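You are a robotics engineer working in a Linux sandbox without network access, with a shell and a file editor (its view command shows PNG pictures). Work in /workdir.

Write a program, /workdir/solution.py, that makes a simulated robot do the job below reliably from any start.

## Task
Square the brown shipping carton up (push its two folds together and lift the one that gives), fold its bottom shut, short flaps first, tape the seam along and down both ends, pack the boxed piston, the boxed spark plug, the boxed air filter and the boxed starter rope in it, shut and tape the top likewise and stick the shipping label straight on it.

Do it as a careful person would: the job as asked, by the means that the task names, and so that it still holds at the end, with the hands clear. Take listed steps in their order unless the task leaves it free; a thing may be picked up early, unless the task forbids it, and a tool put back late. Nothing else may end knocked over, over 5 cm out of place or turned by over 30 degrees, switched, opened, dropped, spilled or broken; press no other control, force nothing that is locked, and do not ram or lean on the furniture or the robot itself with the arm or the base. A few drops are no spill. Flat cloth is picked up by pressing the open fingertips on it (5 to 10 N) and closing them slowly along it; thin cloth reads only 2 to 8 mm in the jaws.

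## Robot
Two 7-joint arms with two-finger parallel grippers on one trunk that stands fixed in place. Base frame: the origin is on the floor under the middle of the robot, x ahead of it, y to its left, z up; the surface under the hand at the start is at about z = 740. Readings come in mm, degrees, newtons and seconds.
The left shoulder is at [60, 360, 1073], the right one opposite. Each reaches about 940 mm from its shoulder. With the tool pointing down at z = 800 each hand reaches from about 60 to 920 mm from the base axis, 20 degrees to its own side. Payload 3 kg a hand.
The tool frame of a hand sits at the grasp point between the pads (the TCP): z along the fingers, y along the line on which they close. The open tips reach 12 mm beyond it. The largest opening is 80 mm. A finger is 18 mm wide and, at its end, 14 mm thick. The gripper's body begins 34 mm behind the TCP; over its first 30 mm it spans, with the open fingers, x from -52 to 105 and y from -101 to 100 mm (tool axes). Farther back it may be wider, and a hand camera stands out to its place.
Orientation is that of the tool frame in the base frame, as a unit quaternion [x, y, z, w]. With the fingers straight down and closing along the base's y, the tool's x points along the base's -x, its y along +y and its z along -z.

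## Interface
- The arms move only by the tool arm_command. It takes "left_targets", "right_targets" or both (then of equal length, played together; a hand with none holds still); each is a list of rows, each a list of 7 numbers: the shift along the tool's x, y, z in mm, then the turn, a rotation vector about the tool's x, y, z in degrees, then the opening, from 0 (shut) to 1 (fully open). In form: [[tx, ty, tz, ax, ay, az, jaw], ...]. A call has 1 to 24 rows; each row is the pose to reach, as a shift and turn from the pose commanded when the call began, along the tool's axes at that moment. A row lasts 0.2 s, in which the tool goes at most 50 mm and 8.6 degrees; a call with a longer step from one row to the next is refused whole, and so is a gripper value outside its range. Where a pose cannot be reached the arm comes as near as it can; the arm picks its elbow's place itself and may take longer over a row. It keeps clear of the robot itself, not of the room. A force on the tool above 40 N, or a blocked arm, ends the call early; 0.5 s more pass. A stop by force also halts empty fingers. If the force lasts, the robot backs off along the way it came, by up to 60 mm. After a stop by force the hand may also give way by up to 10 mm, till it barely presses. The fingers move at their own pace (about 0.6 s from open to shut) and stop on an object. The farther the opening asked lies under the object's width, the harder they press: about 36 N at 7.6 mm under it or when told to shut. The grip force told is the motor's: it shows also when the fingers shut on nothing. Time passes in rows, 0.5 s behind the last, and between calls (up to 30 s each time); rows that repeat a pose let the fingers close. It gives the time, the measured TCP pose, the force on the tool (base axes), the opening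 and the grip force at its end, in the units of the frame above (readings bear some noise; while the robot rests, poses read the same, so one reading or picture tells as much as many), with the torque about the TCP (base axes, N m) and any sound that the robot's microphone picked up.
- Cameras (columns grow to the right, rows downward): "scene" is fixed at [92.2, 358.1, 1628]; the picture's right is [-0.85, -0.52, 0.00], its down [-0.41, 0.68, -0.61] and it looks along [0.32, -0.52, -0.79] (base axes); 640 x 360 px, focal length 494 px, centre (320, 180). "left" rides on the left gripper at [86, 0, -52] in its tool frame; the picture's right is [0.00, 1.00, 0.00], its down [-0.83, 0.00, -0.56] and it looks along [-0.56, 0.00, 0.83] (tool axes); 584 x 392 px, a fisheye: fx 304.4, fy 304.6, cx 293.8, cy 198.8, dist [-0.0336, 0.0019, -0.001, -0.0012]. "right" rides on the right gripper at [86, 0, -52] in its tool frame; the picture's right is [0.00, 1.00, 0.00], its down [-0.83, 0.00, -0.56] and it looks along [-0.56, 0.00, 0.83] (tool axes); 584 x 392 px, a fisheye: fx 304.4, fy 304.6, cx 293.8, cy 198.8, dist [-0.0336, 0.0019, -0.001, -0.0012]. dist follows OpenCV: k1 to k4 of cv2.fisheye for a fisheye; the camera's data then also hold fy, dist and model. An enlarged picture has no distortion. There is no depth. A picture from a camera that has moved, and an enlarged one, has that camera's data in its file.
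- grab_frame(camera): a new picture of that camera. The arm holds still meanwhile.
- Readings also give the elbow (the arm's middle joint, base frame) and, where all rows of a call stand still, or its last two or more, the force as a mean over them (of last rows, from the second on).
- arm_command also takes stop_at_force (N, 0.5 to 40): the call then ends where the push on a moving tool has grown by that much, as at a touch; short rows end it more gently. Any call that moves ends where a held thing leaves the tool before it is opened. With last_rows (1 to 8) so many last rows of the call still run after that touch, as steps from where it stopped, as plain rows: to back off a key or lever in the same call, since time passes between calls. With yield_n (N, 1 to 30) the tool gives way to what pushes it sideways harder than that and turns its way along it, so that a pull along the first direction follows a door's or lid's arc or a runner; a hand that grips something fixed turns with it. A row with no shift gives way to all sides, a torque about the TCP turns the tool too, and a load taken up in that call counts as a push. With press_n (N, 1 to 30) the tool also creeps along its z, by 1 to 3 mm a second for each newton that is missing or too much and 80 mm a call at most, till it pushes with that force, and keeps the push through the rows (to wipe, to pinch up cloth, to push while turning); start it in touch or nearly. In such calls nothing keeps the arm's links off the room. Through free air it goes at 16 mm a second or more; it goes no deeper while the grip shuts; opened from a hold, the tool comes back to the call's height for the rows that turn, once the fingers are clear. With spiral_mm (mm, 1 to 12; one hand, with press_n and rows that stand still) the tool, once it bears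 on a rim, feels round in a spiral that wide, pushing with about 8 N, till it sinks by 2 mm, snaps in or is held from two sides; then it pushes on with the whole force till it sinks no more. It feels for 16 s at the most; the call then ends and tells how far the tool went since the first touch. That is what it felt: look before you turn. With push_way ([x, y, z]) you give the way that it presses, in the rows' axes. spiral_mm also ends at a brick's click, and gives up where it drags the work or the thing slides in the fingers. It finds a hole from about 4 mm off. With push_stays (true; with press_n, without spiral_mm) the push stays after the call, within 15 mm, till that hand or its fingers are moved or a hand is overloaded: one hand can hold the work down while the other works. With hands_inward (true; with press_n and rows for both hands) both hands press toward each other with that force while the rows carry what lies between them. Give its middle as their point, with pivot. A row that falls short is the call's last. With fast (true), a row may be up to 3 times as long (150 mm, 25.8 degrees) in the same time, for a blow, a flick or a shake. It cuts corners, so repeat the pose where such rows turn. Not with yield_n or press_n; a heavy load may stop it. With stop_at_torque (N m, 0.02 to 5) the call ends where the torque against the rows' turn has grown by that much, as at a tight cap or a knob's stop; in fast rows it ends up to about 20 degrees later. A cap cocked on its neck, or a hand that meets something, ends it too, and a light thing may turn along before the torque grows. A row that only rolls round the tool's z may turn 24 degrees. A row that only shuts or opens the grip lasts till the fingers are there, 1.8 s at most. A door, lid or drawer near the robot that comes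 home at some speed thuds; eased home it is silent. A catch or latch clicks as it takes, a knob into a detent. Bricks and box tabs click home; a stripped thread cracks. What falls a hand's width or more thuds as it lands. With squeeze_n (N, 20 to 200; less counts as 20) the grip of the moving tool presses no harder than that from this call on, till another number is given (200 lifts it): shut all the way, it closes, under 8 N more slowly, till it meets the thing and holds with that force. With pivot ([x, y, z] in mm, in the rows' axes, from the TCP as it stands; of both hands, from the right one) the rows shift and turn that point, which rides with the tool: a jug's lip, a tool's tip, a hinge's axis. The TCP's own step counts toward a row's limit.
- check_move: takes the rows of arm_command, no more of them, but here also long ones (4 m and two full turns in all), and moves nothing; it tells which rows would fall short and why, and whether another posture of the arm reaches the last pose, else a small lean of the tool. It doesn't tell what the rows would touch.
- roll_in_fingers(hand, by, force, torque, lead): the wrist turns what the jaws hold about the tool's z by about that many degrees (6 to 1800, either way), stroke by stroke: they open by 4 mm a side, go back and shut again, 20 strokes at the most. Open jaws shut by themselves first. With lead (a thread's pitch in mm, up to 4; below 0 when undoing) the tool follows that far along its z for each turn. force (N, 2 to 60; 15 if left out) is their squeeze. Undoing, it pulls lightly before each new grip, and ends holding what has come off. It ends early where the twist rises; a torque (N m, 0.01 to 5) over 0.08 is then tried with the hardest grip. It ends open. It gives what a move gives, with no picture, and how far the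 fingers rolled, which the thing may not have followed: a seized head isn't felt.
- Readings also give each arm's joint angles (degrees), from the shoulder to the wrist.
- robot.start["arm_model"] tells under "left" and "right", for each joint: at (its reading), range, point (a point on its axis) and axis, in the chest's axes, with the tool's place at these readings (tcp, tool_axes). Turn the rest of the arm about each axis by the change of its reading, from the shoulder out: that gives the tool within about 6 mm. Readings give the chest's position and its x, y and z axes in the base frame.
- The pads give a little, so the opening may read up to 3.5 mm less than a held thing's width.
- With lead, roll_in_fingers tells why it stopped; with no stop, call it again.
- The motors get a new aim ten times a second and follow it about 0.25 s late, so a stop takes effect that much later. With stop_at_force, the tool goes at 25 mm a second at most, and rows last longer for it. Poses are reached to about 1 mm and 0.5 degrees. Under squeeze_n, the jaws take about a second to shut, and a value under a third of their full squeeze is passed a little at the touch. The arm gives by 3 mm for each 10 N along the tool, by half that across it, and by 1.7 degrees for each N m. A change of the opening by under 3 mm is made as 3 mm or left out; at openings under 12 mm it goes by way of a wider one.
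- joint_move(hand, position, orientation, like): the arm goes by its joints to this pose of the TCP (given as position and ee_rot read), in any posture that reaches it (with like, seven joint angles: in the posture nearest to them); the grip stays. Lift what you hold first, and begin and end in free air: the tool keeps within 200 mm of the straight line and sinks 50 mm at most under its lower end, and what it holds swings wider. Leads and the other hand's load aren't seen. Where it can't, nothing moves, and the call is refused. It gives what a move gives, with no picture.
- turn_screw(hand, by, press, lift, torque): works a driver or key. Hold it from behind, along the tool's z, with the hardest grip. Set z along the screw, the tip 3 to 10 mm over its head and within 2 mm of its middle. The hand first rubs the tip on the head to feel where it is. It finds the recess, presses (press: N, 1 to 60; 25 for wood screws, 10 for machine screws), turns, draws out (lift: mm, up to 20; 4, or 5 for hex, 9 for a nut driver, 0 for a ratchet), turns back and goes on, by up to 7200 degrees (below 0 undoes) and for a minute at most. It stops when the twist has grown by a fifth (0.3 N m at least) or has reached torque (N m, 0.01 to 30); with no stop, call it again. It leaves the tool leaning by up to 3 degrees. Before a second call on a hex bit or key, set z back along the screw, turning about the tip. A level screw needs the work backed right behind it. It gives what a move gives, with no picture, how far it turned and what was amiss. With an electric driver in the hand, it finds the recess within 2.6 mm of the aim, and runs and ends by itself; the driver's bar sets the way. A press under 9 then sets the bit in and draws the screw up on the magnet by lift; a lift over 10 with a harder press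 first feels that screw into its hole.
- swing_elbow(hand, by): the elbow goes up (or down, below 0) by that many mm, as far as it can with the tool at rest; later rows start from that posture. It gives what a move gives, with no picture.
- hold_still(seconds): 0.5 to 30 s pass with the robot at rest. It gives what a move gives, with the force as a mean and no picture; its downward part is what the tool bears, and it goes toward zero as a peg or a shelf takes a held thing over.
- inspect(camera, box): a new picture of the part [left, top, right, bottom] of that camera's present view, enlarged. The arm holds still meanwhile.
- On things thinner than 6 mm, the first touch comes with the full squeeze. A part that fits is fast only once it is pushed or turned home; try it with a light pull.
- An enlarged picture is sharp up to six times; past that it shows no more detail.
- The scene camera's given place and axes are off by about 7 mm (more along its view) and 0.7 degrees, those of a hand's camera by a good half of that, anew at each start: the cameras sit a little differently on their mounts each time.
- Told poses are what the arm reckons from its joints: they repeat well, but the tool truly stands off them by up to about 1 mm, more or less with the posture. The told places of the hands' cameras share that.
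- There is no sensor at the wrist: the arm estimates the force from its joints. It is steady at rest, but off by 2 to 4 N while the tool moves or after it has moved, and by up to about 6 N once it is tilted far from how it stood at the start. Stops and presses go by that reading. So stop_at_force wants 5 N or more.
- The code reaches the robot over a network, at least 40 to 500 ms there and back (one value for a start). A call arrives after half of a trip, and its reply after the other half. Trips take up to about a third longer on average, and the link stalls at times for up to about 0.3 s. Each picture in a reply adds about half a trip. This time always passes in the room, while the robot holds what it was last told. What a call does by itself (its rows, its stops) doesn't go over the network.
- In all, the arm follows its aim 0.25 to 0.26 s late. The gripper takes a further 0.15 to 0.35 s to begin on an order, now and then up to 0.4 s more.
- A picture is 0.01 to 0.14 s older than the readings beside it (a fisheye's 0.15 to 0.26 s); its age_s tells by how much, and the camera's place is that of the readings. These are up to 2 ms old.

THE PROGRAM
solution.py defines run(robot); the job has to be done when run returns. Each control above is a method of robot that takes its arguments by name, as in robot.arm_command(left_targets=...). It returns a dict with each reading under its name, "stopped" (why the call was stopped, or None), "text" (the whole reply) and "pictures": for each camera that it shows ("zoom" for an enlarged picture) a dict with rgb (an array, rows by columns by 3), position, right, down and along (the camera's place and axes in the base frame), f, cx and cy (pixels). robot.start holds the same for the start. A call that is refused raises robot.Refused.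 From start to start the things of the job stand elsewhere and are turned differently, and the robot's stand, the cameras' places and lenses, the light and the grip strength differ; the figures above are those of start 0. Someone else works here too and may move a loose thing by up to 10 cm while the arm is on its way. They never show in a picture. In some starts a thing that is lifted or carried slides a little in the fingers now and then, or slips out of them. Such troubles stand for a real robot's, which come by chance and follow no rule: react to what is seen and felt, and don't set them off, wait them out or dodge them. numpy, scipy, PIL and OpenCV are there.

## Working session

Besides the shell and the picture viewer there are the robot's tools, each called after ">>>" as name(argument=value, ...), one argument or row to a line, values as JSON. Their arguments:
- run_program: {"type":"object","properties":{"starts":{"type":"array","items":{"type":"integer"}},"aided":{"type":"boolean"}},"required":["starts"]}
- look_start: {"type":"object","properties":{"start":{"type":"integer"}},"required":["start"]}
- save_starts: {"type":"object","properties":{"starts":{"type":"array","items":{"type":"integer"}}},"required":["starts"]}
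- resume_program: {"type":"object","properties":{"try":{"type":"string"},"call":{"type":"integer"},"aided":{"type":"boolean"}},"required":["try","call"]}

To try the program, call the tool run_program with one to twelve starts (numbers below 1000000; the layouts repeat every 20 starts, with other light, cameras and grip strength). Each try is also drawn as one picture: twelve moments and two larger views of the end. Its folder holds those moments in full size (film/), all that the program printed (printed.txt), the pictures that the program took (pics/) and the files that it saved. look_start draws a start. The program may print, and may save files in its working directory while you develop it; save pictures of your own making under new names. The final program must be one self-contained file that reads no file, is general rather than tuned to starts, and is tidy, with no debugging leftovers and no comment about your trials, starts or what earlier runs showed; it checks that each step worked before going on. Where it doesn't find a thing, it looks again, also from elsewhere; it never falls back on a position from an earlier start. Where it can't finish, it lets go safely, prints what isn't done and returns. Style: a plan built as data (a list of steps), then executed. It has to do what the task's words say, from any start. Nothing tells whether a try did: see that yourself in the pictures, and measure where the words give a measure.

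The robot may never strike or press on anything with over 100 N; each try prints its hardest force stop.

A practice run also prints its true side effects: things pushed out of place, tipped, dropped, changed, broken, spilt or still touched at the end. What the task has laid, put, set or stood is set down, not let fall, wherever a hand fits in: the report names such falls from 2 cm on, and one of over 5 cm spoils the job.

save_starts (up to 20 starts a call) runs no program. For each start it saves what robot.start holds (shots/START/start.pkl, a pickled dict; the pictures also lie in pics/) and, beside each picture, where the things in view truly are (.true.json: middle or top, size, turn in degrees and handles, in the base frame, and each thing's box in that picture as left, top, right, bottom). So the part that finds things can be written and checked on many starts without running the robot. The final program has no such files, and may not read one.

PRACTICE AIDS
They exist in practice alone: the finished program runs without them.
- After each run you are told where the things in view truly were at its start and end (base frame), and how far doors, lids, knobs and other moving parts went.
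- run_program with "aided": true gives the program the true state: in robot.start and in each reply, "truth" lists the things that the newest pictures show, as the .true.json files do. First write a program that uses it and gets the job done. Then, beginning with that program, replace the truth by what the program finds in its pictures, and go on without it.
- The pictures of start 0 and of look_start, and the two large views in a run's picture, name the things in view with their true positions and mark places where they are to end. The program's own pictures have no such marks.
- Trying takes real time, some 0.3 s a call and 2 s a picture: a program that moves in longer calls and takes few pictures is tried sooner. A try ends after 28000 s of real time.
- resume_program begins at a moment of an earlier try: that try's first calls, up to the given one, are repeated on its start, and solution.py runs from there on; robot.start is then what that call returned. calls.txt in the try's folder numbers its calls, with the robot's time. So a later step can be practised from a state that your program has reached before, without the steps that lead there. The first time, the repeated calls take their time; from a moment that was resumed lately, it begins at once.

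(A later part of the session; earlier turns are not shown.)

```bash
cd /workdir && ls && ls src dev tmp | head -120 && cat src/core.py
```

```text
__pycache__
dev
pics
runs
shots
solution.py
src
src_old1
start0
tmp
dev:
base.py
coll.py
e1.py
e10.py
e11.py
e12.py
e13.py
e14.py
e15.py
e16.py
e17.py
e2.py
e3.py
e4.py
e5.py
e6.py
e7.py
e8.py
e9.py
extra.json
geo.py
kin.py
lg
lib2.py
mall
mk.sh
mock.py
mockeyes.py
model.py
mv
pik.py
plan.py
sq.py
t1.py
t2.py
t3.py
t4.py
t5.py
t6.py
v1.py
v2.py
v3.py
v4.py
v5.py
v6.py
v7.py
v8.py
v9.py
vlib.py

src:
core.py
dbg.py
eyes_truth.py
find.py
mk
skills.py
view.py

tmp:
a.png
b.png
lay.py
leaf0.json
leaf1.json
leaf10.json
leaf11.json
leaf12.json
leaf13.json
leaf14.json
leaf15.json
leaf16.json
leaf17.json
leaf18.json
leaf19.json
leaf2.json
leaf3.json
leaf4.json
leaf5.json
leaf6.json
leaf7.json
leaf8.json
leaf9.json
log.txt
m1
m2
mont.py
mounts.pkl
o1
o2
plan.py
r.py
s1.py
s2.py
s3.py
s4.py
s5.py
s6.py
s7.py
scenes.png
sk_dbg.py
t.py
v.py
"""Erects a shipping carton, packs it, tapes it shut and labels it. Lengths in mm, angles in degrees."""
from collections import namedtuple
from functools import partial
from itertools import combinations, zip_longest

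import cv2
import numpy as np
from scipy.optimize import differential_evolution, least_squares
from scipy.spatial.distance import cdist
from scipy.spatial.transform import Rotation

# ---------------------------------------------------------------- geometry

X, Y, Z = np.eye(3)
SIDES = ('left', 'right')
TABLE = 740.0
TIP, TIP_X, TIP_Y = 12.4, 8.7, 13.5     # a fingertip's reach past the TCP, half width and thickness


class Trouble(Exception):
    """Something did not go as planned."""


def vec(*values):
    return np.array(values, float)


def unit(v):
    return v / np.linalg.norm(v)


def sin(angle):
    return np.sin(np.radians(angle))


def cos(angle):
    return np.cos(np.radians(angle))


def heading(yaw):
    return vec(cos(yaw), sin(yaw), 0)


def yaw_of(v):
    return np.degrees(np.arctan2(v[1], v[0]))


def wrap(angle, period=360):
    return (angle + period / 2) % period - period / 2


def level(p, z):
    return vec(p[0], p[1], z)


def turn(axis, angle):
    return Rotation.from_rotvec(unit(axis) * np.radians(angle)).as_matrix()


def tool_axes(along, camera):
    """Orientation with the fingers along one direction and the camera's side toward another."""
    z = unit(along)
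    x = unit(camera - z * (camera @ z))
    return np.column_stack([x, np.cross(z, x), z])


class Pose(namedtuple('Pose', 'p R jaw')):
    """Place, orientation and opening of a hand."""

    def by(self, shift):
        return self._replace(p=self.p + shift)

    def at(self, z):
        return self._replace(p=level(self.p, z))

    def opened(self, jaw):
        return self._replace(jaw=jaw)

    def gap(self, other):
        return np.linalg.norm(other.p - self.p), np.degrees(Rotation.from_matrix(self.R.T @ other.R).magnitude())

    def toward(self, other, steps):
        twist = Rotation.from_matrix(self.R.T @ other.R).as_rotvec()
        return [Pose(self.p + k * (other.p - self.p), self.R @ Rotation.from_rotvec(k * twist).as_matrix(), other.jaw)
                for k in np.arange(1, steps + 1) / steps]


class Thing(namedtuple('Thing', 'c yaw size lean', defaults=[0])):
    """A box: its middle, the heading of its length, its size, and how far it leans about that length."""

    @property
    def axes(self):
        return turn(Z, self.yaw) @ turn(X, self.lean)

    def part(self, offset, size):
        return Thing(self.c + self.axes @ offset, self.yaw, size)

    def points(self):
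        return self.c + grid(*[(-side / 2, side / 2, int(side / 25 + 2)) for side in self.size]) @ self.axes.T

    def distances(self, points):
        """How far the points are from the box, below 0 for those inside."""
        beyond = abs((points - self.c) @ self.axes) - self.size / 2
        return np.linalg.norm(np.maximum(beyond, 0), axis=-1) + np.minimum(beyond.max(-1), 0)


def grid(*spans):
    return np.stack(np.meshgrid(*[np.linspace(*span) for span in spans]), -1).reshape(-1, len(spans))


def hand_points(pose):
    """Points on the parts of a hand that come near things: fingers, body, the block and the camera."""
    fingers = [grid((-TIP_X, TIP_X, 2), (k * pose.jaw / 2, k * (pose.jaw / 2 + TIP_Y), 2), (-30, TIP, 4)) for k in (-1, 1)]
    parts = [grid((-20, 20, 3), (-100, 100, 21), (-100, -35, 3)), grid((-52, -28, 2), (-16, 16, 3), (-82, -46, 2)),
             grid((78, 100, 2), (-13, 13, 2), (-48, -48, 1)), grid((115, 115, 1), (-13, 13, 2), (-90, -64, 2))]
    return pose.p + np.vstack(fingers + parts) @ pose.R.T


def steps_between(a, b, mm, degrees):
    length, angle = a.gap(b)
    return int(np.ceil(max(1, length / mm, angle / degrees)))


def on_wall(point, normal, back, tilt, jaw):
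    """Both fingertips set edge-on against a wall, the hand coming from `back` and leaning off the wall by tilt."""
    R = tool_axes(-back * cos(tilt) - normal * sin(tilt), normal * cos(tilt) - back * sin(tilt))
    return Pose(point - R @ vec(TIP_X * np.clip((tilt - 90) / 5, -1, 1), 0, TIP), R, jaw)


# ---------------------------------------------------------------- the things of the job

LENGTH, WIDTH, WALL, FLAP, BOARD = 240.0, 170.0, 102.0, 85.0, 3.5       # the carton, between its hinges
ON_FLAPS, UPRIGHT = TABLE + FLAP + WALL / 2, TABLE + 1 + WALL / 2       # heights of its walls' middle
BOXES = {'piston': (vec(52, 52, 56), 353, .08), 'spark plug': (vec(86, 26, 26), 281, .25),      # size, hue, least strength of that hue
         'air filter': (vec(80, 54, 34), 135, .12), 'starter rope': (vec(75, 50, 30), 214, .08)}
LABEL, FEEDER, LEAFLET = vec(76, 114, 0), vec(120, 118, 75), vec(420, 4, 296)
HUB, ROLLER, HANDLE_WIDTH = vec(73, 29, 0), vec(177, -32, 0), 21.0      # of the tape gun, from the place where it is gripped


class Carton(namedtuple('Carton', 'c yaw skew flaps', defaults=[0, ()])):
    """The middle of the carton's walls, the heading of its length (toward the right hand), how far it is out of square,
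    and the angles of those upper flaps that have been folded: right short, left short, near long, far long."""

    @property
    def along(self):
        return heading(self.yaw)

    @property
    def across(self):
        return heading(self.yaw + 90)

    @property
    def top(self):
        return self.c + (WALL / 2 + BOARD) * Z


# ---------------------------------------------------------------- arms

HIGH = 1130.0                           # a hand at this height clears all that is on the table
SHOULDER = {'left': vec(60, 360, 1073), 'right': vec(60, -360, 1073)}
PARKED = {'left': Pose(vec(430, 300, HIGH), tool_axes(-Z, -X), 80), 'right': Pose(vec(430, -520, HIGH), tool_axes(-Z, -X), 80)}
HAND_RODS = [(vec(0, 0, -245), vec(0, 0, -125), 50, 3), (vec(0, -72, -68), vec(0, 72, -68), 34, 4), (vec(-40, 0, -64), vec(96, 0, -64), 24, 3)]


def at_ease(side, point, z):
    """The nearest point at this height that the arm reaches with ease."""
    reach = level(point - SHOULDER[side], 0)
    return level(SHOULDER[side] + unit(reach) * np.clip(np.linalg.norm(reach), 380, 570), z)


class Arm:
    """Kinematics of one arm for many postures at once; foretells how it follows a path."""

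    def __init__(self, start, side):
        model, chest = start['arm_model'][side], vec(*start['chest position'])
        self.at = vec(*model['at'])
        self.low, self.high = np.array(model['range'], float).T
        self.points = np.array(model['point']) + chest
        self.axes = np.array([unit(vec(*axis)) for axis in model['axis']])
        self.tcp, self.R = vec(*model['tcp']) + chest, np.array(model['tool_axes']).T
        self.forearm = (self.points[4] - self.points[3]) @ self.axes[4]
        self.load = []                  # rods (from, to, radius, balls) of what the hand carries, in its frame
        self.obstacles = []             # tall things on the table

    def forward(self, Q):
        R, shift, points, axes = np.tile(np.eye(3), (len(Q), 1, 1)), 0, [], []
        for i in range(7):
            points.append(R @ self.points[i] + shift)
            axes.append(R @ self.axes[i])
            R = R @ Rotation.from_rotvec(np.radians(Q[:, i:i + 1] - self.at[i]) * self.axes[i]).as_matrix()
            shift = points[-1] - R @ self.points[i]
        return R @ self.tcp + shift, R @ self.R, np.stack(points, 1), np.stack(axes, 1)

    def step(self, Q, pose, damping=1e-5):
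        p, R, points, axes = self.forward(Q)
        error = np.c_[(pose.p - p) / 1000, Rotation.from_matrix(pose.R @ R.transpose(0, 2, 1)).as_rotvec()]
        J = np.concatenate([np.cross(axes, p[:, None] - points) / 1000, axes], 2)
        change = np.degrees(J @ np.linalg.solve(J.transpose(0, 2, 1) @ J + damping * np.eye(6), error[..., None]))[..., 0]
        size = abs(change).max(1)
        return Q + change * np.minimum(1, 25 / (size + 1e-9))[:, None], size

    def balls(self, Q):
        """The links and the load as balls: (posture, ball, [x, y, z, radius])."""
        p, R, points, axes = self.forward(Q)
        rods = [(points[:, 1], points[:, 2], 68, 5), (points[:, 3] - 40 * axes[:, 3], points[:, 3] + 40 * axes[:, 3], 60, 2),
                (points[:, 4] - self.forearm * axes[:, 4], points[:, 4], 60, 7),
                (points[:, 4] - 45 * axes[:, 5], points[:, 4] + 45 * axes[:, 5], 55, 2)]
        rods += [(p + R @ a, p + R @ b, radius, n) for a, b, radius, n in HAND_RODS + self.load]
        return np.stack([np.c_[a + k * (b - a), np.full(len(Q), radius)] for a, b, radius, n in rods for k in np.linspace(0, 1, n)], 1)

    def comfort(self, Q, other):
        """Margin to joint ends, wrist singularity, table, side wall, mast, obstacles and the other arm's balls."""
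        balls = self.balls(Q)
        centres, radii = balls[..., :3], balls[0, :, 3]
        elbow, wrist = centres[:, 5:7].mean(1), centres[:, 14:16]
        margins = [np.minimum(Q - self.low, self.high - Q).min(1), Q[:, 5] - 3, (elbow[:, 2] - 1020) / 4,
                   (480 - elbow[:, 1]) / 3, (wrist[..., 2].min(1) - 820) / 2,
                   (np.hypot(centres[..., 0], centres[..., 1]) - radii - 60).min(1) / 3]
        margins += [(thing.distances(centres) - radii).min(1) / 2 + 8 for thing in self.obstacles]
        if other is not None:
            apart = cdist(centres.reshape(-1, 3), other[:, :3]).reshape(len(Q), len(radii), -1) - radii[:, None] - other[:, 3]
            margins.append(apart.min((1, 2)) / 2)
        return np.min(margins, 0)

    def follow(self, Q, path, others):
        """Postures at the path's poses, with the least and the mean comfort on the way."""
        trace, margins = [Q], [self.comfort(Q, others[0])]
        for a, b, before, after in zip(path, path[1:], others, others[1:]):
            n = steps_between(a, b, 25, 6)
            for k, pose in enumerate(a.toward(b, n), 1):
                Q, size = self.step(Q, pose)
                Q, rest = self.step(Q, pose)
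                other = None if before is None or after is None else before + (after - before) * k / n
                margins.append(np.min([self.comfort(Q, other), 45 - 1.2 * size, 40 - 10 * rest], 0))
            trace.append(Q)
        return np.stack(trace, 1), np.min(margins, 0), np.mean(margins, 0)

    def best_posture(self, path, now, others):
        Q = np.random.default_rng(0).uniform([-70, -20, -70, 70, -130, 10, -190], [70, 50, 70, 160, 130, 150, 100], (120, 7))
        for i in range(30):
            Q, size = self.step(Q, path[0], 1e-2 if i < 15 else 1e-5)
            Q = np.clip(Q, self.low, self.high)
        Q = Q[size < .1]
        if not len(Q):
            return None, -99
        traces, least, mean = self.follow(Q, path, others)
        best = np.argmax(np.minimum(least, 22) + .05 * mean - .015 * abs(Q[:, 2]) - .015 * abs(Q - now).max(1))
        return traces[best], least[best]


class Hands:
    """Moves the hands along poses given in the base frame."""

    def __init__(self, robot):
        self.robot, self.reply, self.heard = robot, robot.start, []
        self.arms = {side: Arm(robot.start, side) for side in SIDES}
        self.aim = {side: self.pose(side) for side in SIDES}

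    def pose(self, side):
        R = Rotation.from_quat(self.reply[side + '_ee_rot']).as_matrix()
        return Pose(vec(*self.reply[side + '_position']), R, self.reply[side + '_gripper_width'])

    def force(self, side):
        return vec(*self.reply[side + '_wrist_force'])

    def wrench(self, side):
        return np.array([self.reply[side + '_wrist_force'], self.reply[side + '_torque']])

    def joints(self, side):
        return vec(*self.reply[side + '_joint angles'])

    def adopt(self, side):
        self.aim[side] = self.pose(side).opened(self.aim[side].jaw)

    def trim(self, *sides):
        """In free air: takes up the small drift between where the hands were sent and where they are."""
        for side in sides:
            self.aim[side] = self.aim[side]._replace(p=self.pose(side).p)

    def move(self, speed=45, spin=8, touch=None, loose=False, **paths):
        """Plays the hands' paths together, at most `speed` mm and `spin` degrees a row.

        With `touch` (N) the move ends at a contact and tells so. With `loose` it goes on where
        something leaves the fingers. Any other stop is Trouble.
        """
        sides = list(paths)
        rows, last = [], [self.aim[side] for side in sides]
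        for poses in zip(*paths.values()):
            n = max(steps_between(a, b, speed, spin) for a, b in zip(last, poses))
            rows += zip(*(a.toward(b, n) for a, b in zip(last, poses)))
            last = poses
        while rows:
            starts = [self.aim[side] for side in sides]
            n = next((i for i, row in enumerate(rows[:24]) if any(a.gap(b)[1] > 150 for a, b in zip(starts, row))), 24)
            call, rows = rows[:n], rows[n:]
            args = {'stop_at_force': touch} if touch else {}
            for side, start, poses in zip(sides, starts, zip(*call)):
                args[side + '_targets'] = [np.r_[start.R.T @ (q.p - start.p), Rotation.from_matrix(start.R.T @ q.R).as_rotvec(degrees=True),
                                                 np.clip(q.jaw / 80, 0, 1)].tolist() for q in poses]
                self.aim[side] = poses[-1]
            self.reply = self.robot.arm_command(**args)
            self.heard += [line for line in self.reply['text'].splitlines() if 'heard' in line]
            why = self.reply['stopped'] or ('out of reach' if 'out of reach' in self.reply['text'] else None)
            if why:
                for side in sides:
                    self.adopt(side)
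                if touch and 'as much as was asked' in why:
                    return True
                if not (loose and 'left the tool' in why):
                    raise Trouble(why)
                rest = [call[-1]] + rows
                return self.move(speed, spin, touch, loose, **dict(zip(sides, zip(*rest))))
        return False

    def go(self, side, *path, **options):
        return self.move(**{side: path}, **options)

    def both(self, *pairs, **options):
        return self.move(**dict(zip(SIDES, zip(*pairs))), **options)

    def shift(self, side, by, **options):
        return self.go(side, self.aim[side].by(by), **options)

    def set_jaw(self, side, jaw, rows=4):
        self.go(side, *[self.aim[side].opened(jaw)] * rows, loose=True)

    def swing(self, side, pose, posture):
        """Goes to the pose by the joints; tells whether the arm found a way."""
        try:
            self.reply = self.robot.joint_move(hand=side, position=pose.p.tolist(), like=posture.tolist(),
                                               orientation=Rotation.from_matrix(pose.R).as_quat().tolist())
        except self.robot.Refused:
            return False
        self.aim[side] = pose.opened(self.aim[side].jaw)
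        if self.reply['stopped']:
            self.adopt(side)
            raise Trouble(self.reply['stopped'])
        return True

    def ready(self, side, path, partner=None):
        """Brings a raised hand to the path's first pose, in a posture from which the arm can follow the rest.

        `partner` gives the other arm's postures along the path, if that moves too. Returns this arm's.
        """
        other = SIDES[side == 'left']
        arm, now = self.arms[side], self.joints(side)
        standing = self.arms[other].balls(self.joints(other)[None])[0]
        others = [standing] * len(path) if partner is None else list(self.arms[other].balls(partner))
        traces, least, _ = arm.follow(now[None], [self.aim[side], *path], [standing, *others])
        trace, direct = traces[0, 1:], least[0]
        if direct < 14:
            better, margin = arm.best_posture(path, now, others)
            if max(direct, margin) < 0:
                raise Trouble(f'the {side} arm has no posture for this')
            if margin > direct + 3:
                if self.swing(side, path[0], better[0]):
                    trace = better
                elif direct < 3:
                    if not (self.swing(side, PARKED[side], arm.at) and self.swing(side, path[0], better[0])):
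                        raise Trouble(f'the {side} arm finds no way there')
                    trace = better
        if abs(self.aim[side].jaw - path[0].jaw) > 1 or max(self.aim[side].gap(path[0])) > 2:
            self.go(side, path[0])
        return trace
```

```bash
cd /workdir && cat src/view.py
```

```text
# ---------------------------------------------------------------- pictures

CAMERA_AT = vec(86, 0, -52)
CAMERA_AXES = np.column_stack([Y, vec(-.827, 0, -.562), vec(-.562, 0, .827)])


def looking(eye, target, down):
    """The hand's pose that puts its camera at eye, looking at target."""
    z = unit(target - eye)
    y = unit(down - z * (down @ z))
    R = np.column_stack([np.cross(y, z), y, z]) @ CAMERA_AXES.T
    return Pose(eye - R @ CAMERA_AT, R, 80)


def blurred(image, sigma):
    return cv2.GaussianBlur(image, (0, 0), sigma, borderType=cv2.BORDER_CONSTANT)


def sample(image, u, v):
    values = cv2.remap(image, u.reshape(-1, u.shape[-1]), v.reshape(-1, v.shape[-1]), cv2.INTER_LINEAR)
    return values.reshape(u.shape + image.shape[2:])


def floor_plan(x, y, z, step):
    """Points of a level plane as an image: rows along x, columns along y."""
    return np.dstack(np.broadcast_arrays(np.arange(*x, step)[:, None], np.arange(*y, step), z))


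class View:
    """A hand camera's picture. `mount` is a small turn that corrects the camera's told axes.

    `tone` holds brightness, redness and blueness against the table's wood; `edges` the edges' strength and direction.
    """

    def __init__(self, picture, mount, jaw=80):
        self.picture, self.p = picture, vec(*picture['position'])
        self.R = self.axes(mount)
        red, green, blue = np.moveaxis(np.log(picture['rgb'].astype(np.float32) + 12), 2, 0)
        self.colour = np.dstack([(red + green + blue) / 3, red - green, blue - green])
        gap = max(0, 1.4 * jaw - 22)
        half = np.array([(228, 4), (284, 100), (284, 320), (221, 320), (gap + 76, 260), (gap, 260), (gap, 362)])
        clear_of_fingers = np.vstack([half, half[::-1] * (-1, 1)]) + (picture['cx'], 0)
        self.usable = cv2.fillPoly(np.zeros_like(red), [np.int32(clear_of_fingers)], 1)
        wood = self.colour[(self.usable > 0) & (self.colour[..., 0] > 4.4) & (abs(self.colour[..., 2] + .32) < .2)]
        plain = wood[wood[:, 1] <= np.percentile(wood[:, 1], 40)] if len(wood) else np.zeros((1, 3), np.float32)
        self.tone = blurred(self.colour, 1) - np.median(plain, 0)
        smooth = blurred(self.colour * np.float32([1, 3, 1.5]), 1.2)
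        du, dv = (cv2.Sobel(smooth, -1, *order, scale=1 / 8) for order in ((1, 0), (0, 1)))
        steep = np.sqrt((du * du + dv * dv).sum(2))
        edges = np.dstack([(du * du - dv * dv).sum(2), 2 * (du * dv).sum(2)]) * (self.usable / (steep + 1e-6) / (steep + .04))[..., None]
        self.edges, self.wide_edges = blurred(edges, .8), blurred(edges, 1.5) + blurred(edges, 5)

    def axes(self, mount):
        told = np.column_stack([self.picture[name] for name in ('right', 'down', 'along')])
        return told @ Rotation.from_rotvec(mount, degrees=True).as_matrix()

    def pixels(self, points):
        picture = self.picture
        x, y, z = np.moveaxis(np.float32((points - self.p) @ self.R), -1, 0)
        r = np.hypot(x, y) + 1e-6
        angle = np.arctan2(r, z)
        k = angle / r * np.polyval(np.float32([*picture['dist'][::-1], 1]), angle * angle)
        return np.float32(picture['cx'] + picture['f'] * k * x), np.float32(picture['cy'] + picture['fy'] * k * y)

    def at(self, image, points):
        return sample(image, *self.pixels(points))

    def support(self, points, steps, wide):
        """How clearly the picture has an edge at each point, running along its step."""
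        (u, v), (u2, v2) = self.pixels(points), self.pixels(points + steps)
        du, dv = u2 - u, v2 - v
        edges = sample(self.wide_edges if wide else self.edges, u, v)
        return (edges[..., 0] * (dv * dv - du * du) - 2 * edges[..., 1] * du * dv) / (du * du + dv * dv + 1e-6)

    def sees(self, points, panels):
        """Whether the panels leave the points in sight, for each hypothesis."""
        corner, a, b = np.moveaxis(np.float32(panels), 2, 0)
        normal = np.cross(a, b)
        into = np.linalg.inv(np.stack([a, b, normal / np.linalg.norm(normal, axis=-1, keepdims=True)], -1))
        eye = into @ (np.float32(self.p) - corner)[..., None]
        local = into @ np.float32(points).transpose(0, 2, 1)[:, None] - into @ corner[..., None]
        depth = local[:, :, 2]
        way = depth / (depth - eye[:, :, 2] + 1e-3)
        u, v = (local[:, :, k] + (eye[:, :, k] - local[:, :, k]) * way for k in (0, 1))
        return ~((depth * np.sign(eye[:, :, 2]) < -1.5) & (abs(u - .5) < .5) & (abs(v - .5) < .5)).any(1)


def calibrate(views):
    """The correction of a camera's mount that makes its rays to the same marks meet."""
    plan = floor_plan((150, 950), (views[0].p[1] - 400, views[0].p[1] + 400), TABLE + 20, 1.25)
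    found, pairs = [], []
    for view in views:
        grey = np.clip(view.at(view.colour[..., 0], plan) * 110 - 380, 0, 255).astype(np.uint8)
        usable = cv2.erode(view.at(view.usable, plan).astype(np.uint8), np.ones((15, 15)))
        marks, looks = cv2.SIFT_create(1500, contrastThreshold=.01).detectAndCompute(grey, usable)
        if len(marks) < 20:
            raise Trouble('a camera shows too little')
        found.append((view, plan[0, 0] + 1.25 * np.array([(mark.pt[1] - .25, mark.pt[0] - .25, 0) for mark in marks]), looks))
    for (view, spots, looks), (other, other_spots, other_looks) in combinations(found, 2):
        unlike = cdist(looks, other_looks) + 1e3 * (cdist(spots, other_spots) > 70)
        best, second = np.sort(unlike, 1)[:, :2].T
        sure = (best < .7 * second) & (best < 250)
        pairs.append(((view, spots[sure]), (other, other_spots[unlike.argmin(1)[sure]])))

    def misses(mount):
        gaps = [mount / .4]
        for pair in pairs:
            rays = [(spots - view.p) @ view.R @ view.axes(mount).T for view, spots in pair]
            slopes = [ray[:, :2] / ray[:, 2:] for ray in rays]
            hits = [view.p[:2] + slope * (TABLE + 20 - view.p[2]) for (view, _), slope in zip(pair, slopes)]
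            gap, drift = hits[0] - hits[1], slopes[0] - slopes[1]
            height = -(gap * drift).sum(1, keepdims=True) / ((drift * drift).sum(1, keepdims=True) + .02 ** 2)
            gaps.append(np.c_[gap + height * drift, .02 * height].ravel())
        return np.concatenate(gaps)

    rough = least_squares(misses, np.zeros(3), loss='soft_l1', f_scale=.7).x
    return least_squares(misses, rough, loss='cauchy', f_scale=.7).x


# ---------------------------------------------------------------- paints: how much a pixel looks like a material

def ramp(values, low, high):
    return np.clip((values - low) / (high - low), 0, 1)


def tint(view):
    """The colour as a complex number, 0 for white."""
    return view.tone[..., 1] + .11 + 1j * (view.tone[..., 2] - .255)


def hued(hue, least):
    def paint(view):
        colour = tint(view) * np.exp(-1j * np.radians(hue))
        return ramp(colour.real - 2.5 * abs(colour.imag), least, least + .12)
    return paint


def wooden(view):
    return ramp(view.tone[..., 0], -.5, -.3) * ramp(view.tone[..., 2], .16, .1)


def not_wooden(view):
    return ramp(np.hypot(view.tone[..., 1], view.tone[..., 2]), .1, .2)


def brown(view):
    return ramp(view.tone[..., 1], .025, .055) * ramp(view.tone[..., 2], .12, .06)


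def orange(view):
    return ramp(view.tone[..., 1], .11, .15)


def white(view):
    return ramp(view.tone[..., 0], .15, .35) * ramp(abs(tint(view)), .16, .1)


def grey(view):
    return ramp(view.tone[..., 0], -.35, -.2) * ramp(abs(tint(view)), .15, .1)


def dark(view):
    return ramp(view.tone[..., 0], -.1, -.3) * ramp(abs(tint(view) - .06j), .2, .13)


def showing(views, paint):
    """A function that tells how strongly the views show this paint at given points."""
    images = [np.float32(np.dstack([paint(view) * view.usable, view.usable])) for view in views]

    def at(points):
        total = sum(view.at(image, points) for view, image in zip(views, images))
        return total[..., 0] / np.maximum(total[..., 1], 1)
    return at


def densest(views, region, z, *paints):
    """The point of a level region where these paints (paint, radius) gather most."""
    plan = floor_plan(*region, z, 4)
    heat = np.prod([blurred(showing(views, paint)(plan), radius / 4) for paint, radius in paints], 0)
    return plan.reshape(-1, 3)[heat.argmax()]


# ---------------------------------------------------------------- shapes
# A shape is an array (hypothesis, part, vector, xyz); its parts are panels [corner, side, side] or lines [start, step].

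def placed(parts, x, y, yaw):
    flat = (parts[..., 0] + 1j * parts[..., 1]) * np.exp(1j * np.radians(yaw))[:, None, None]
    flat[:, :, 0] += (x + 1j * y)[:, None]
    return np.stack(np.broadcast_arrays(flat.real, flat.imag, parts[..., 2]), -1)


def borders(panels):
    corner, a, b = np.moveaxis(panels, 2, 0)
    return np.stack([np.concatenate([corner, corner + b, corner, corner + a], 1), np.concatenate([a, a, b, b], 1)], 2)


def tube_shape(x, y, yaw, skew):
    """The carton lying on a long wall: square at a skew of 0, flat at -88."""
    rise = WIDTH * (cos(skew)[:, None] * Z - sin(skew)[:, None] * X)
    run = LENGTH * X + 0 * rise
    corner, panels = (TABLE + BOARD + 1) * Z - (run + rise * X) / 2, []
    for side, half in ((rise, WALL / 2 - 3), (run, WALL / 2), (-rise, WALL / 2 - 3)):
        way = side / np.linalg.norm(side, axis=1, keepdims=True)
        face = corner + BOARD * np.cross(way, Y)
        panels.append(np.broadcast_arrays(face - half * Y, side, 2 * half * Y))
        panels += [np.broadcast_arrays(face + 2 * way + k * half * Y, side - 4 * way, k * FLAP * Y) for k in (-1, 1)]
        corner = corner + side
    return placed(np.transpose(panels, (2, 0, 1, 3)), x, y, yaw)


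def carton_shape(z, x, y, yaw, skew, *flaps):
    """The standing carton with its walls' middle at z; flaps for which no angle is given stand up."""
    across = cos(skew)[:, None] * Y - sin(skew)[:, None] * X
    along, panels = X + 0 * across, []
    walls = [(k * along, LENGTH, WIDTH * across, z + WALL / 2 - 4) for k in (1, -1)] + [(k * across, WIDTH, LENGTH * along, z + WALL / 2) for k in (-1, 1)]
    for (outward, span, side, hinge), angle in zip_longest(walls, flaps):
        middle, top = outward * span / 2 + hinge * Z, FLAP if angle is None else 0
        panels.append(np.broadcast_arrays(middle + outward * BOARD / 2 - side * .505 + top * Z, side * 1.01, (TABLE + BOARD - hinge - top) * Z))
        if angle is not None:
            s, c = sin(angle + 0 * x)[:, None], cos(angle + 0 * x)[:, None]
            panels.append(np.broadcast_arrays(middle + (outward * c + Z * s) * BOARD * (1 + s) / 2 - side * .49, side * .98, FLAP * (Z * c - outward * s)))
    return placed(np.transpose(panels, (2, 0, 1, 3)), x, y, yaw)


def box_shape(box, x, y, yaw):
    """A box's top and sides; of a sheet only its face."""
    a, b, c = (turn(X, box.lean) * box.size).T
    top = box.c[2] * Z + (c - a - b) / 2
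    panels = [[top, a, b], [top, a, -c], [top, b, -c], [top + b, a, -c], [top + a, b, -c]]
    return placed(np.array([part for part in panels if min(np.linalg.norm(part[1:], axis=1)) > 5][:5 if box.size.min() > 5 else 1]), x, y, yaw)


def gun_shape(x, y, yaw):
    """The outline of the tape gun's handle and the rims of its hub and roll; x and y give the place to grip."""
    handle = borders(np.array([[[vec(-115, -HANDLE_WIDTH / 2, TABLE + 39), 128 * X, HANDLE_WIDTH * Y]]]))[0, [0, 1, 0, 1, 0, 1, 2, 3]]
    rims = [[level(HUB, TABLE + 55) + radius * heading(angle), radius * (heading(angle + 20) - heading(angle))]
            for radius in (37.5, 54.5) for angle in range(0, 360, 20)]
    return placed(np.array([*handle, *rims]), x, y, yaw)


def edge_match(views, shape, wide=False):
    """How well the views bear out each hypothesis' edges."""
    solid, k = shape.shape[2] == 3, np.linspace(.1, .9, 5)
    starts, steps = np.moveaxis(borders(shape) if solid else shape, 2, 0)
    points = (starts[:, :, None] + steps[:, :, None] * k[:, None]).reshape(len(shape), -1, 3)
    total = seen = 0
    for view in views:
        weights = view.at(view.usable, points) * (view.sees(points, shape) if solid else 1)
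        total += (view.support(points, np.repeat(steps, len(k), 1) / 50, wide) * weights).sum(1)
        seen += weights.sum(1)
    return total / (seen + points.shape[1] / 10)


def paint_match(shown, panels):
    """How much of each hypothesis' panels has the paint that is shown."""
    corner, a, b = np.moveaxis(panels[:, :, :, None], 2, 0)
    u, v = grid((.12, .88, 3), (.12, .88, 3)).T[..., None]
    return shown((corner + u * a + v * b).reshape(len(panels), -1, 3)).mean(1)


def best_of(score, middle, span, trials, rounds):
    """The values within middle +- span that score best."""
    crowd = middle + span * np.random.default_rng(0).uniform(-1, 1, (trials // 100, 100, len(span)))
    scores = np.concatenate([score(*batch.T) for batch in crowd])
    crowd = np.vstack([middle, np.vstack(crowd)[np.argsort(-scores)[:12 * len(span)]]])
    return differential_evolution(lambda values: -score(*values), np.c_[middle - span, middle + span], init=crowd, maxiter=rounds, seed=0,
                                  strategy='randtobest1bin', recombination=.9, tol=1e-3, polish=False, vectorized=True, updating='deferred').x


Fit = namedtuple('Fit', 'edges paint values')


def fit(views, shape, middle, span, paint=None):
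    """The values (x, y, yaw, ...) within middle +- span for which the shape best matches the views."""
    shown, span = paint and showing(views, paint), vec(*span)

    def painted(form):
        return paint_match(shown, form) if paint else np.ones(len(form))

    def score(wide, *values):
        form = shape(*values)
        return edge_match(views, form, wide) + painted(form) / 2

    rough = best_of(partial(score, True), vec(*middle), span, 3000, 10 * len(span))
    fine = best_of(partial(score, False), rough, np.minimum(span, 5), 200, 8 * len(span))
    form = shape(*fine[:, None])
    return Fit(edge_match(views, form)[0], painted(form)[0], fine)
```

```bash
cd /workdir && cat src/find.py
```

```text
# ---------------------------------------------------------------- finding things
# A finder takes views, a guess and how far from it to search; it returns the thing, or None if it is not sure.

def around(guess, reach):
    return [(middle - reach, middle + reach) for middle in guess.c[:2]]


def moved_to(thing, values):
    return thing._replace(c=vec(*values[:2], thing.c[2]), yaw=values[2])


def find_tube(views, guess, reach):
    """The carton before it is stood up: flat, or raised and lying on a long wall."""
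    if reach > 60:
        guess = guess._replace(c=densest(views, around(guess, reach + 250), TABLE + 10, (brown, 90)))
    best = max(fit(views, tube_shape, [*guess.c[:2], guess.yaw, skew], [min(reach, 70)] * 2 + [reach / 3, span], brown)
               for skew, span in ((-88, .1), (-20, 40)))
    x, y, yaw, skew = best.values
    return Carton(vec(x, y, TABLE + BOARD + WIDTH / 2 * cos(skew)), yaw, skew) if best.edges > .2 and best.paint > .8 else None


def find_carton(views, guess, reach):
    """The standing carton; the last of the guess' folded flaps may be at any angle."""
    def attempt(middles, spans):
        return fit(views, partial(carton_shape, guess.c[2]), [*guess.c[:2], guess.yaw, 0, *middles], [reach, reach, 4 + reach / 5, 8, *spans], brown)

    earlier = guess.flaps[:-1]
    options = [attempt(earlier, [12] * len(earlier))]
    if guess.flaps:
        options.append(attempt([*earlier, 65], [12] * len(earlier) + [50]))
    best = max(options)
    return moved_to(guess, best.values)._replace(skew=best.values[3], flaps=tuple(best.values[4:])) if best.edges > .25 and best.paint > .7 else None


def find_shut_carton(views, guess, reach):
    best = fit(views, lambda *values: carton_shape(guess.c[2], *values, 90, 90, 90, 90), [*guess.c[:2], guess.yaw, 0], [reach, reach, 4 + reach / 5, 5], brown)
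    return moved_to(guess, best.values)._replace(skew=best.values[3]) if best.edges > .2 and best.paint > .7 else None


def find_gun(views, guess, reach):
    if reach > 60:
        hub = densest(views, around(guess, reach + 100), TABLE + 55, (hued(354, .2), 25), (hued(300, .3), 40))
        handle, red = grid((-180, -70, 12), (-33, -25, 2), (-16, -16, 1)), showing(views, hued(354, .2))
        yaw = max(range(-180, 180, 4), key=lambda yaw: red(hub + handle @ turn(Z, yaw).T).mean())
        guess = moved_to(guess, [*(hub - turn(Z, yaw) @ HUB)[:2], yaw])
    best = fit(views, gun_shape, [*guess.c[:2], guess.yaw], [20, 20, 8])
    return moved_to(guess, best.values) if best.edges > .5 else None


def find_box(name, views, guess, reach):
    """One of the boxed parts, lying on any of its faces."""
    size, *colour = BOXES[name]
    if reach < 60:
        options, span = [guess], [reach, reach, 15]
    else:
        middle = densest(views, around(guess, reach), TABLE + 30, (hued(*colour), 14))
        faces = {round(size[order[2]] / 10): size[order] for order in ([1, 2, 0], [0, 2, 1], [0, 1, 2])}
        options, span = [Thing(level(middle, TABLE + sides[2] / 2), 0, sides) for sides in faces.values()], [size.max() / 2 + 8] * 2 + [95]
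    fits = [(fit(views, partial(box_shape, box), [*box.c[:2], box.yaw], span, not_wooden), box) for box in options]
    best, box = max(fits, key=lambda found: found[0].edges + .05 * (found[1].size[2] == size[2]))
    return moved_to(box, best.values) if best.edges > .3 and best.paint > .7 else None


def find_label(views, guess, reach):
    """The label; found afresh, it lies on its feeder, which is toward its own y."""
    span = [reach, reach, 15]
    if reach > 60:
        guess, span = guess._replace(c=densest(views, around(guess, reach), guess.c[2], (white, 25), (dark, 35))), [45, 45, 95]
    best = fit(views, partial(box_shape, guess), [*guess.c[:2], guess.yaw], span, white)
    label = moved_to(guess, best.values)
    if reach > 60:
        rim = grid((-45, 45, 9), (64, 78, 3), (0, 0, 1))
        label = max(label, label._replace(yaw=label.yaw + 180), key=lambda way: showing(views, dark)(way.c + rim @ way.axes.T).mean())
    return label if best.edges > .4 and best.paint > .4 else None


def find_leaflet(views, guess, reach):
    best = fit(views, partial(box_shape, guess), [*guess.c[:2], guess.yaw], [reach / 2, reach, 25], grey)
    return moved_to(guess, best.values) if best.edges > .3 else None


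def find_table_edge(views):
    plan = floor_plan((120, 600), (-700, 400), TABLE, 2)
    wood = showing(views, wooden)(plan).mean(1)
    return plan[np.argmax(np.convolve(wood, [1, 1, 2, 3, 0, -3, -2, -1, -1], 'valid')) + 4, 0, 0]


class Eyes:
    """Takes pictures with the hands' cameras."""

    def __init__(self, robot, hands):
        self.robot, self.hands = robot, hands
        self.mounts = {side: np.zeros(3) for side in SIDES}
        self.views = {}

    def view(self, side):
        """What the camera shows from where the hand is."""
        self.robot.hold_still(seconds=.5)
        picture = self.robot.grab_frame(camera=side)['pictures'][side]
        self.views[side] = View(picture, self.mounts[side], self.hands.pose(side).jaw)
        return self.views[side]

    def look(self, side, eye, target, down=X):
        self.hands.ready(side, [looking(eye, target, down)])
        return self.view(side)

    def scan(self, side):
        """Views of one hand's half of the table; the first two, turned against each other, show how the camera sits."""
        k = 1 if side == 'left' else -1
        middle, wide, outer = vec(500, k * 280, TABLE), vec(560, k * 200, TABLE), vec(660, 170, TABLE) if k > 0 else vec(560, -490, TABLE)
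        views = [self.look(side, level(middle, HIGH), middle, heading(yaw)) for yaw in (70, -70)]
        views += [self.look(side, level(wide - 120 * X, 1260), wide), self.look(side, level(outer - 80 * X, HIGH), outer)]
        self.mounts[side] = calibrate(views)
        self.hands.ready(side, [PARKED[side]])
        return [View(view.picture, self.mounts[side]) for view in views]

    def viewpoints(self, side, target, height):
        """Views of the target, one after the other: from above, then from elsewhere."""
        for offset in (vec(-50, 0, 0), vec(-90, 130, 0), vec(-90, -130, 0)):
            try:
                yield self.look(side, at_ease(side, target + offset, height), target)
            except Trouble as trouble:
                print(f'No view from there: {trouble}.')

    def find(self, name, side, finder, guess, reach=30, height=1220):
        """Looks for a thing where it is expected, then farther afield and from elsewhere."""
        views = []
        for view in self.viewpoints(side, guess.c, height):
            views.append(view)
            thing = finder([view], guess, reach) or finder(views[-2:], guess, max(reach, 150))
            if thing:
                return thing
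        raise Trouble(f'the {name} is not to be seen')
```

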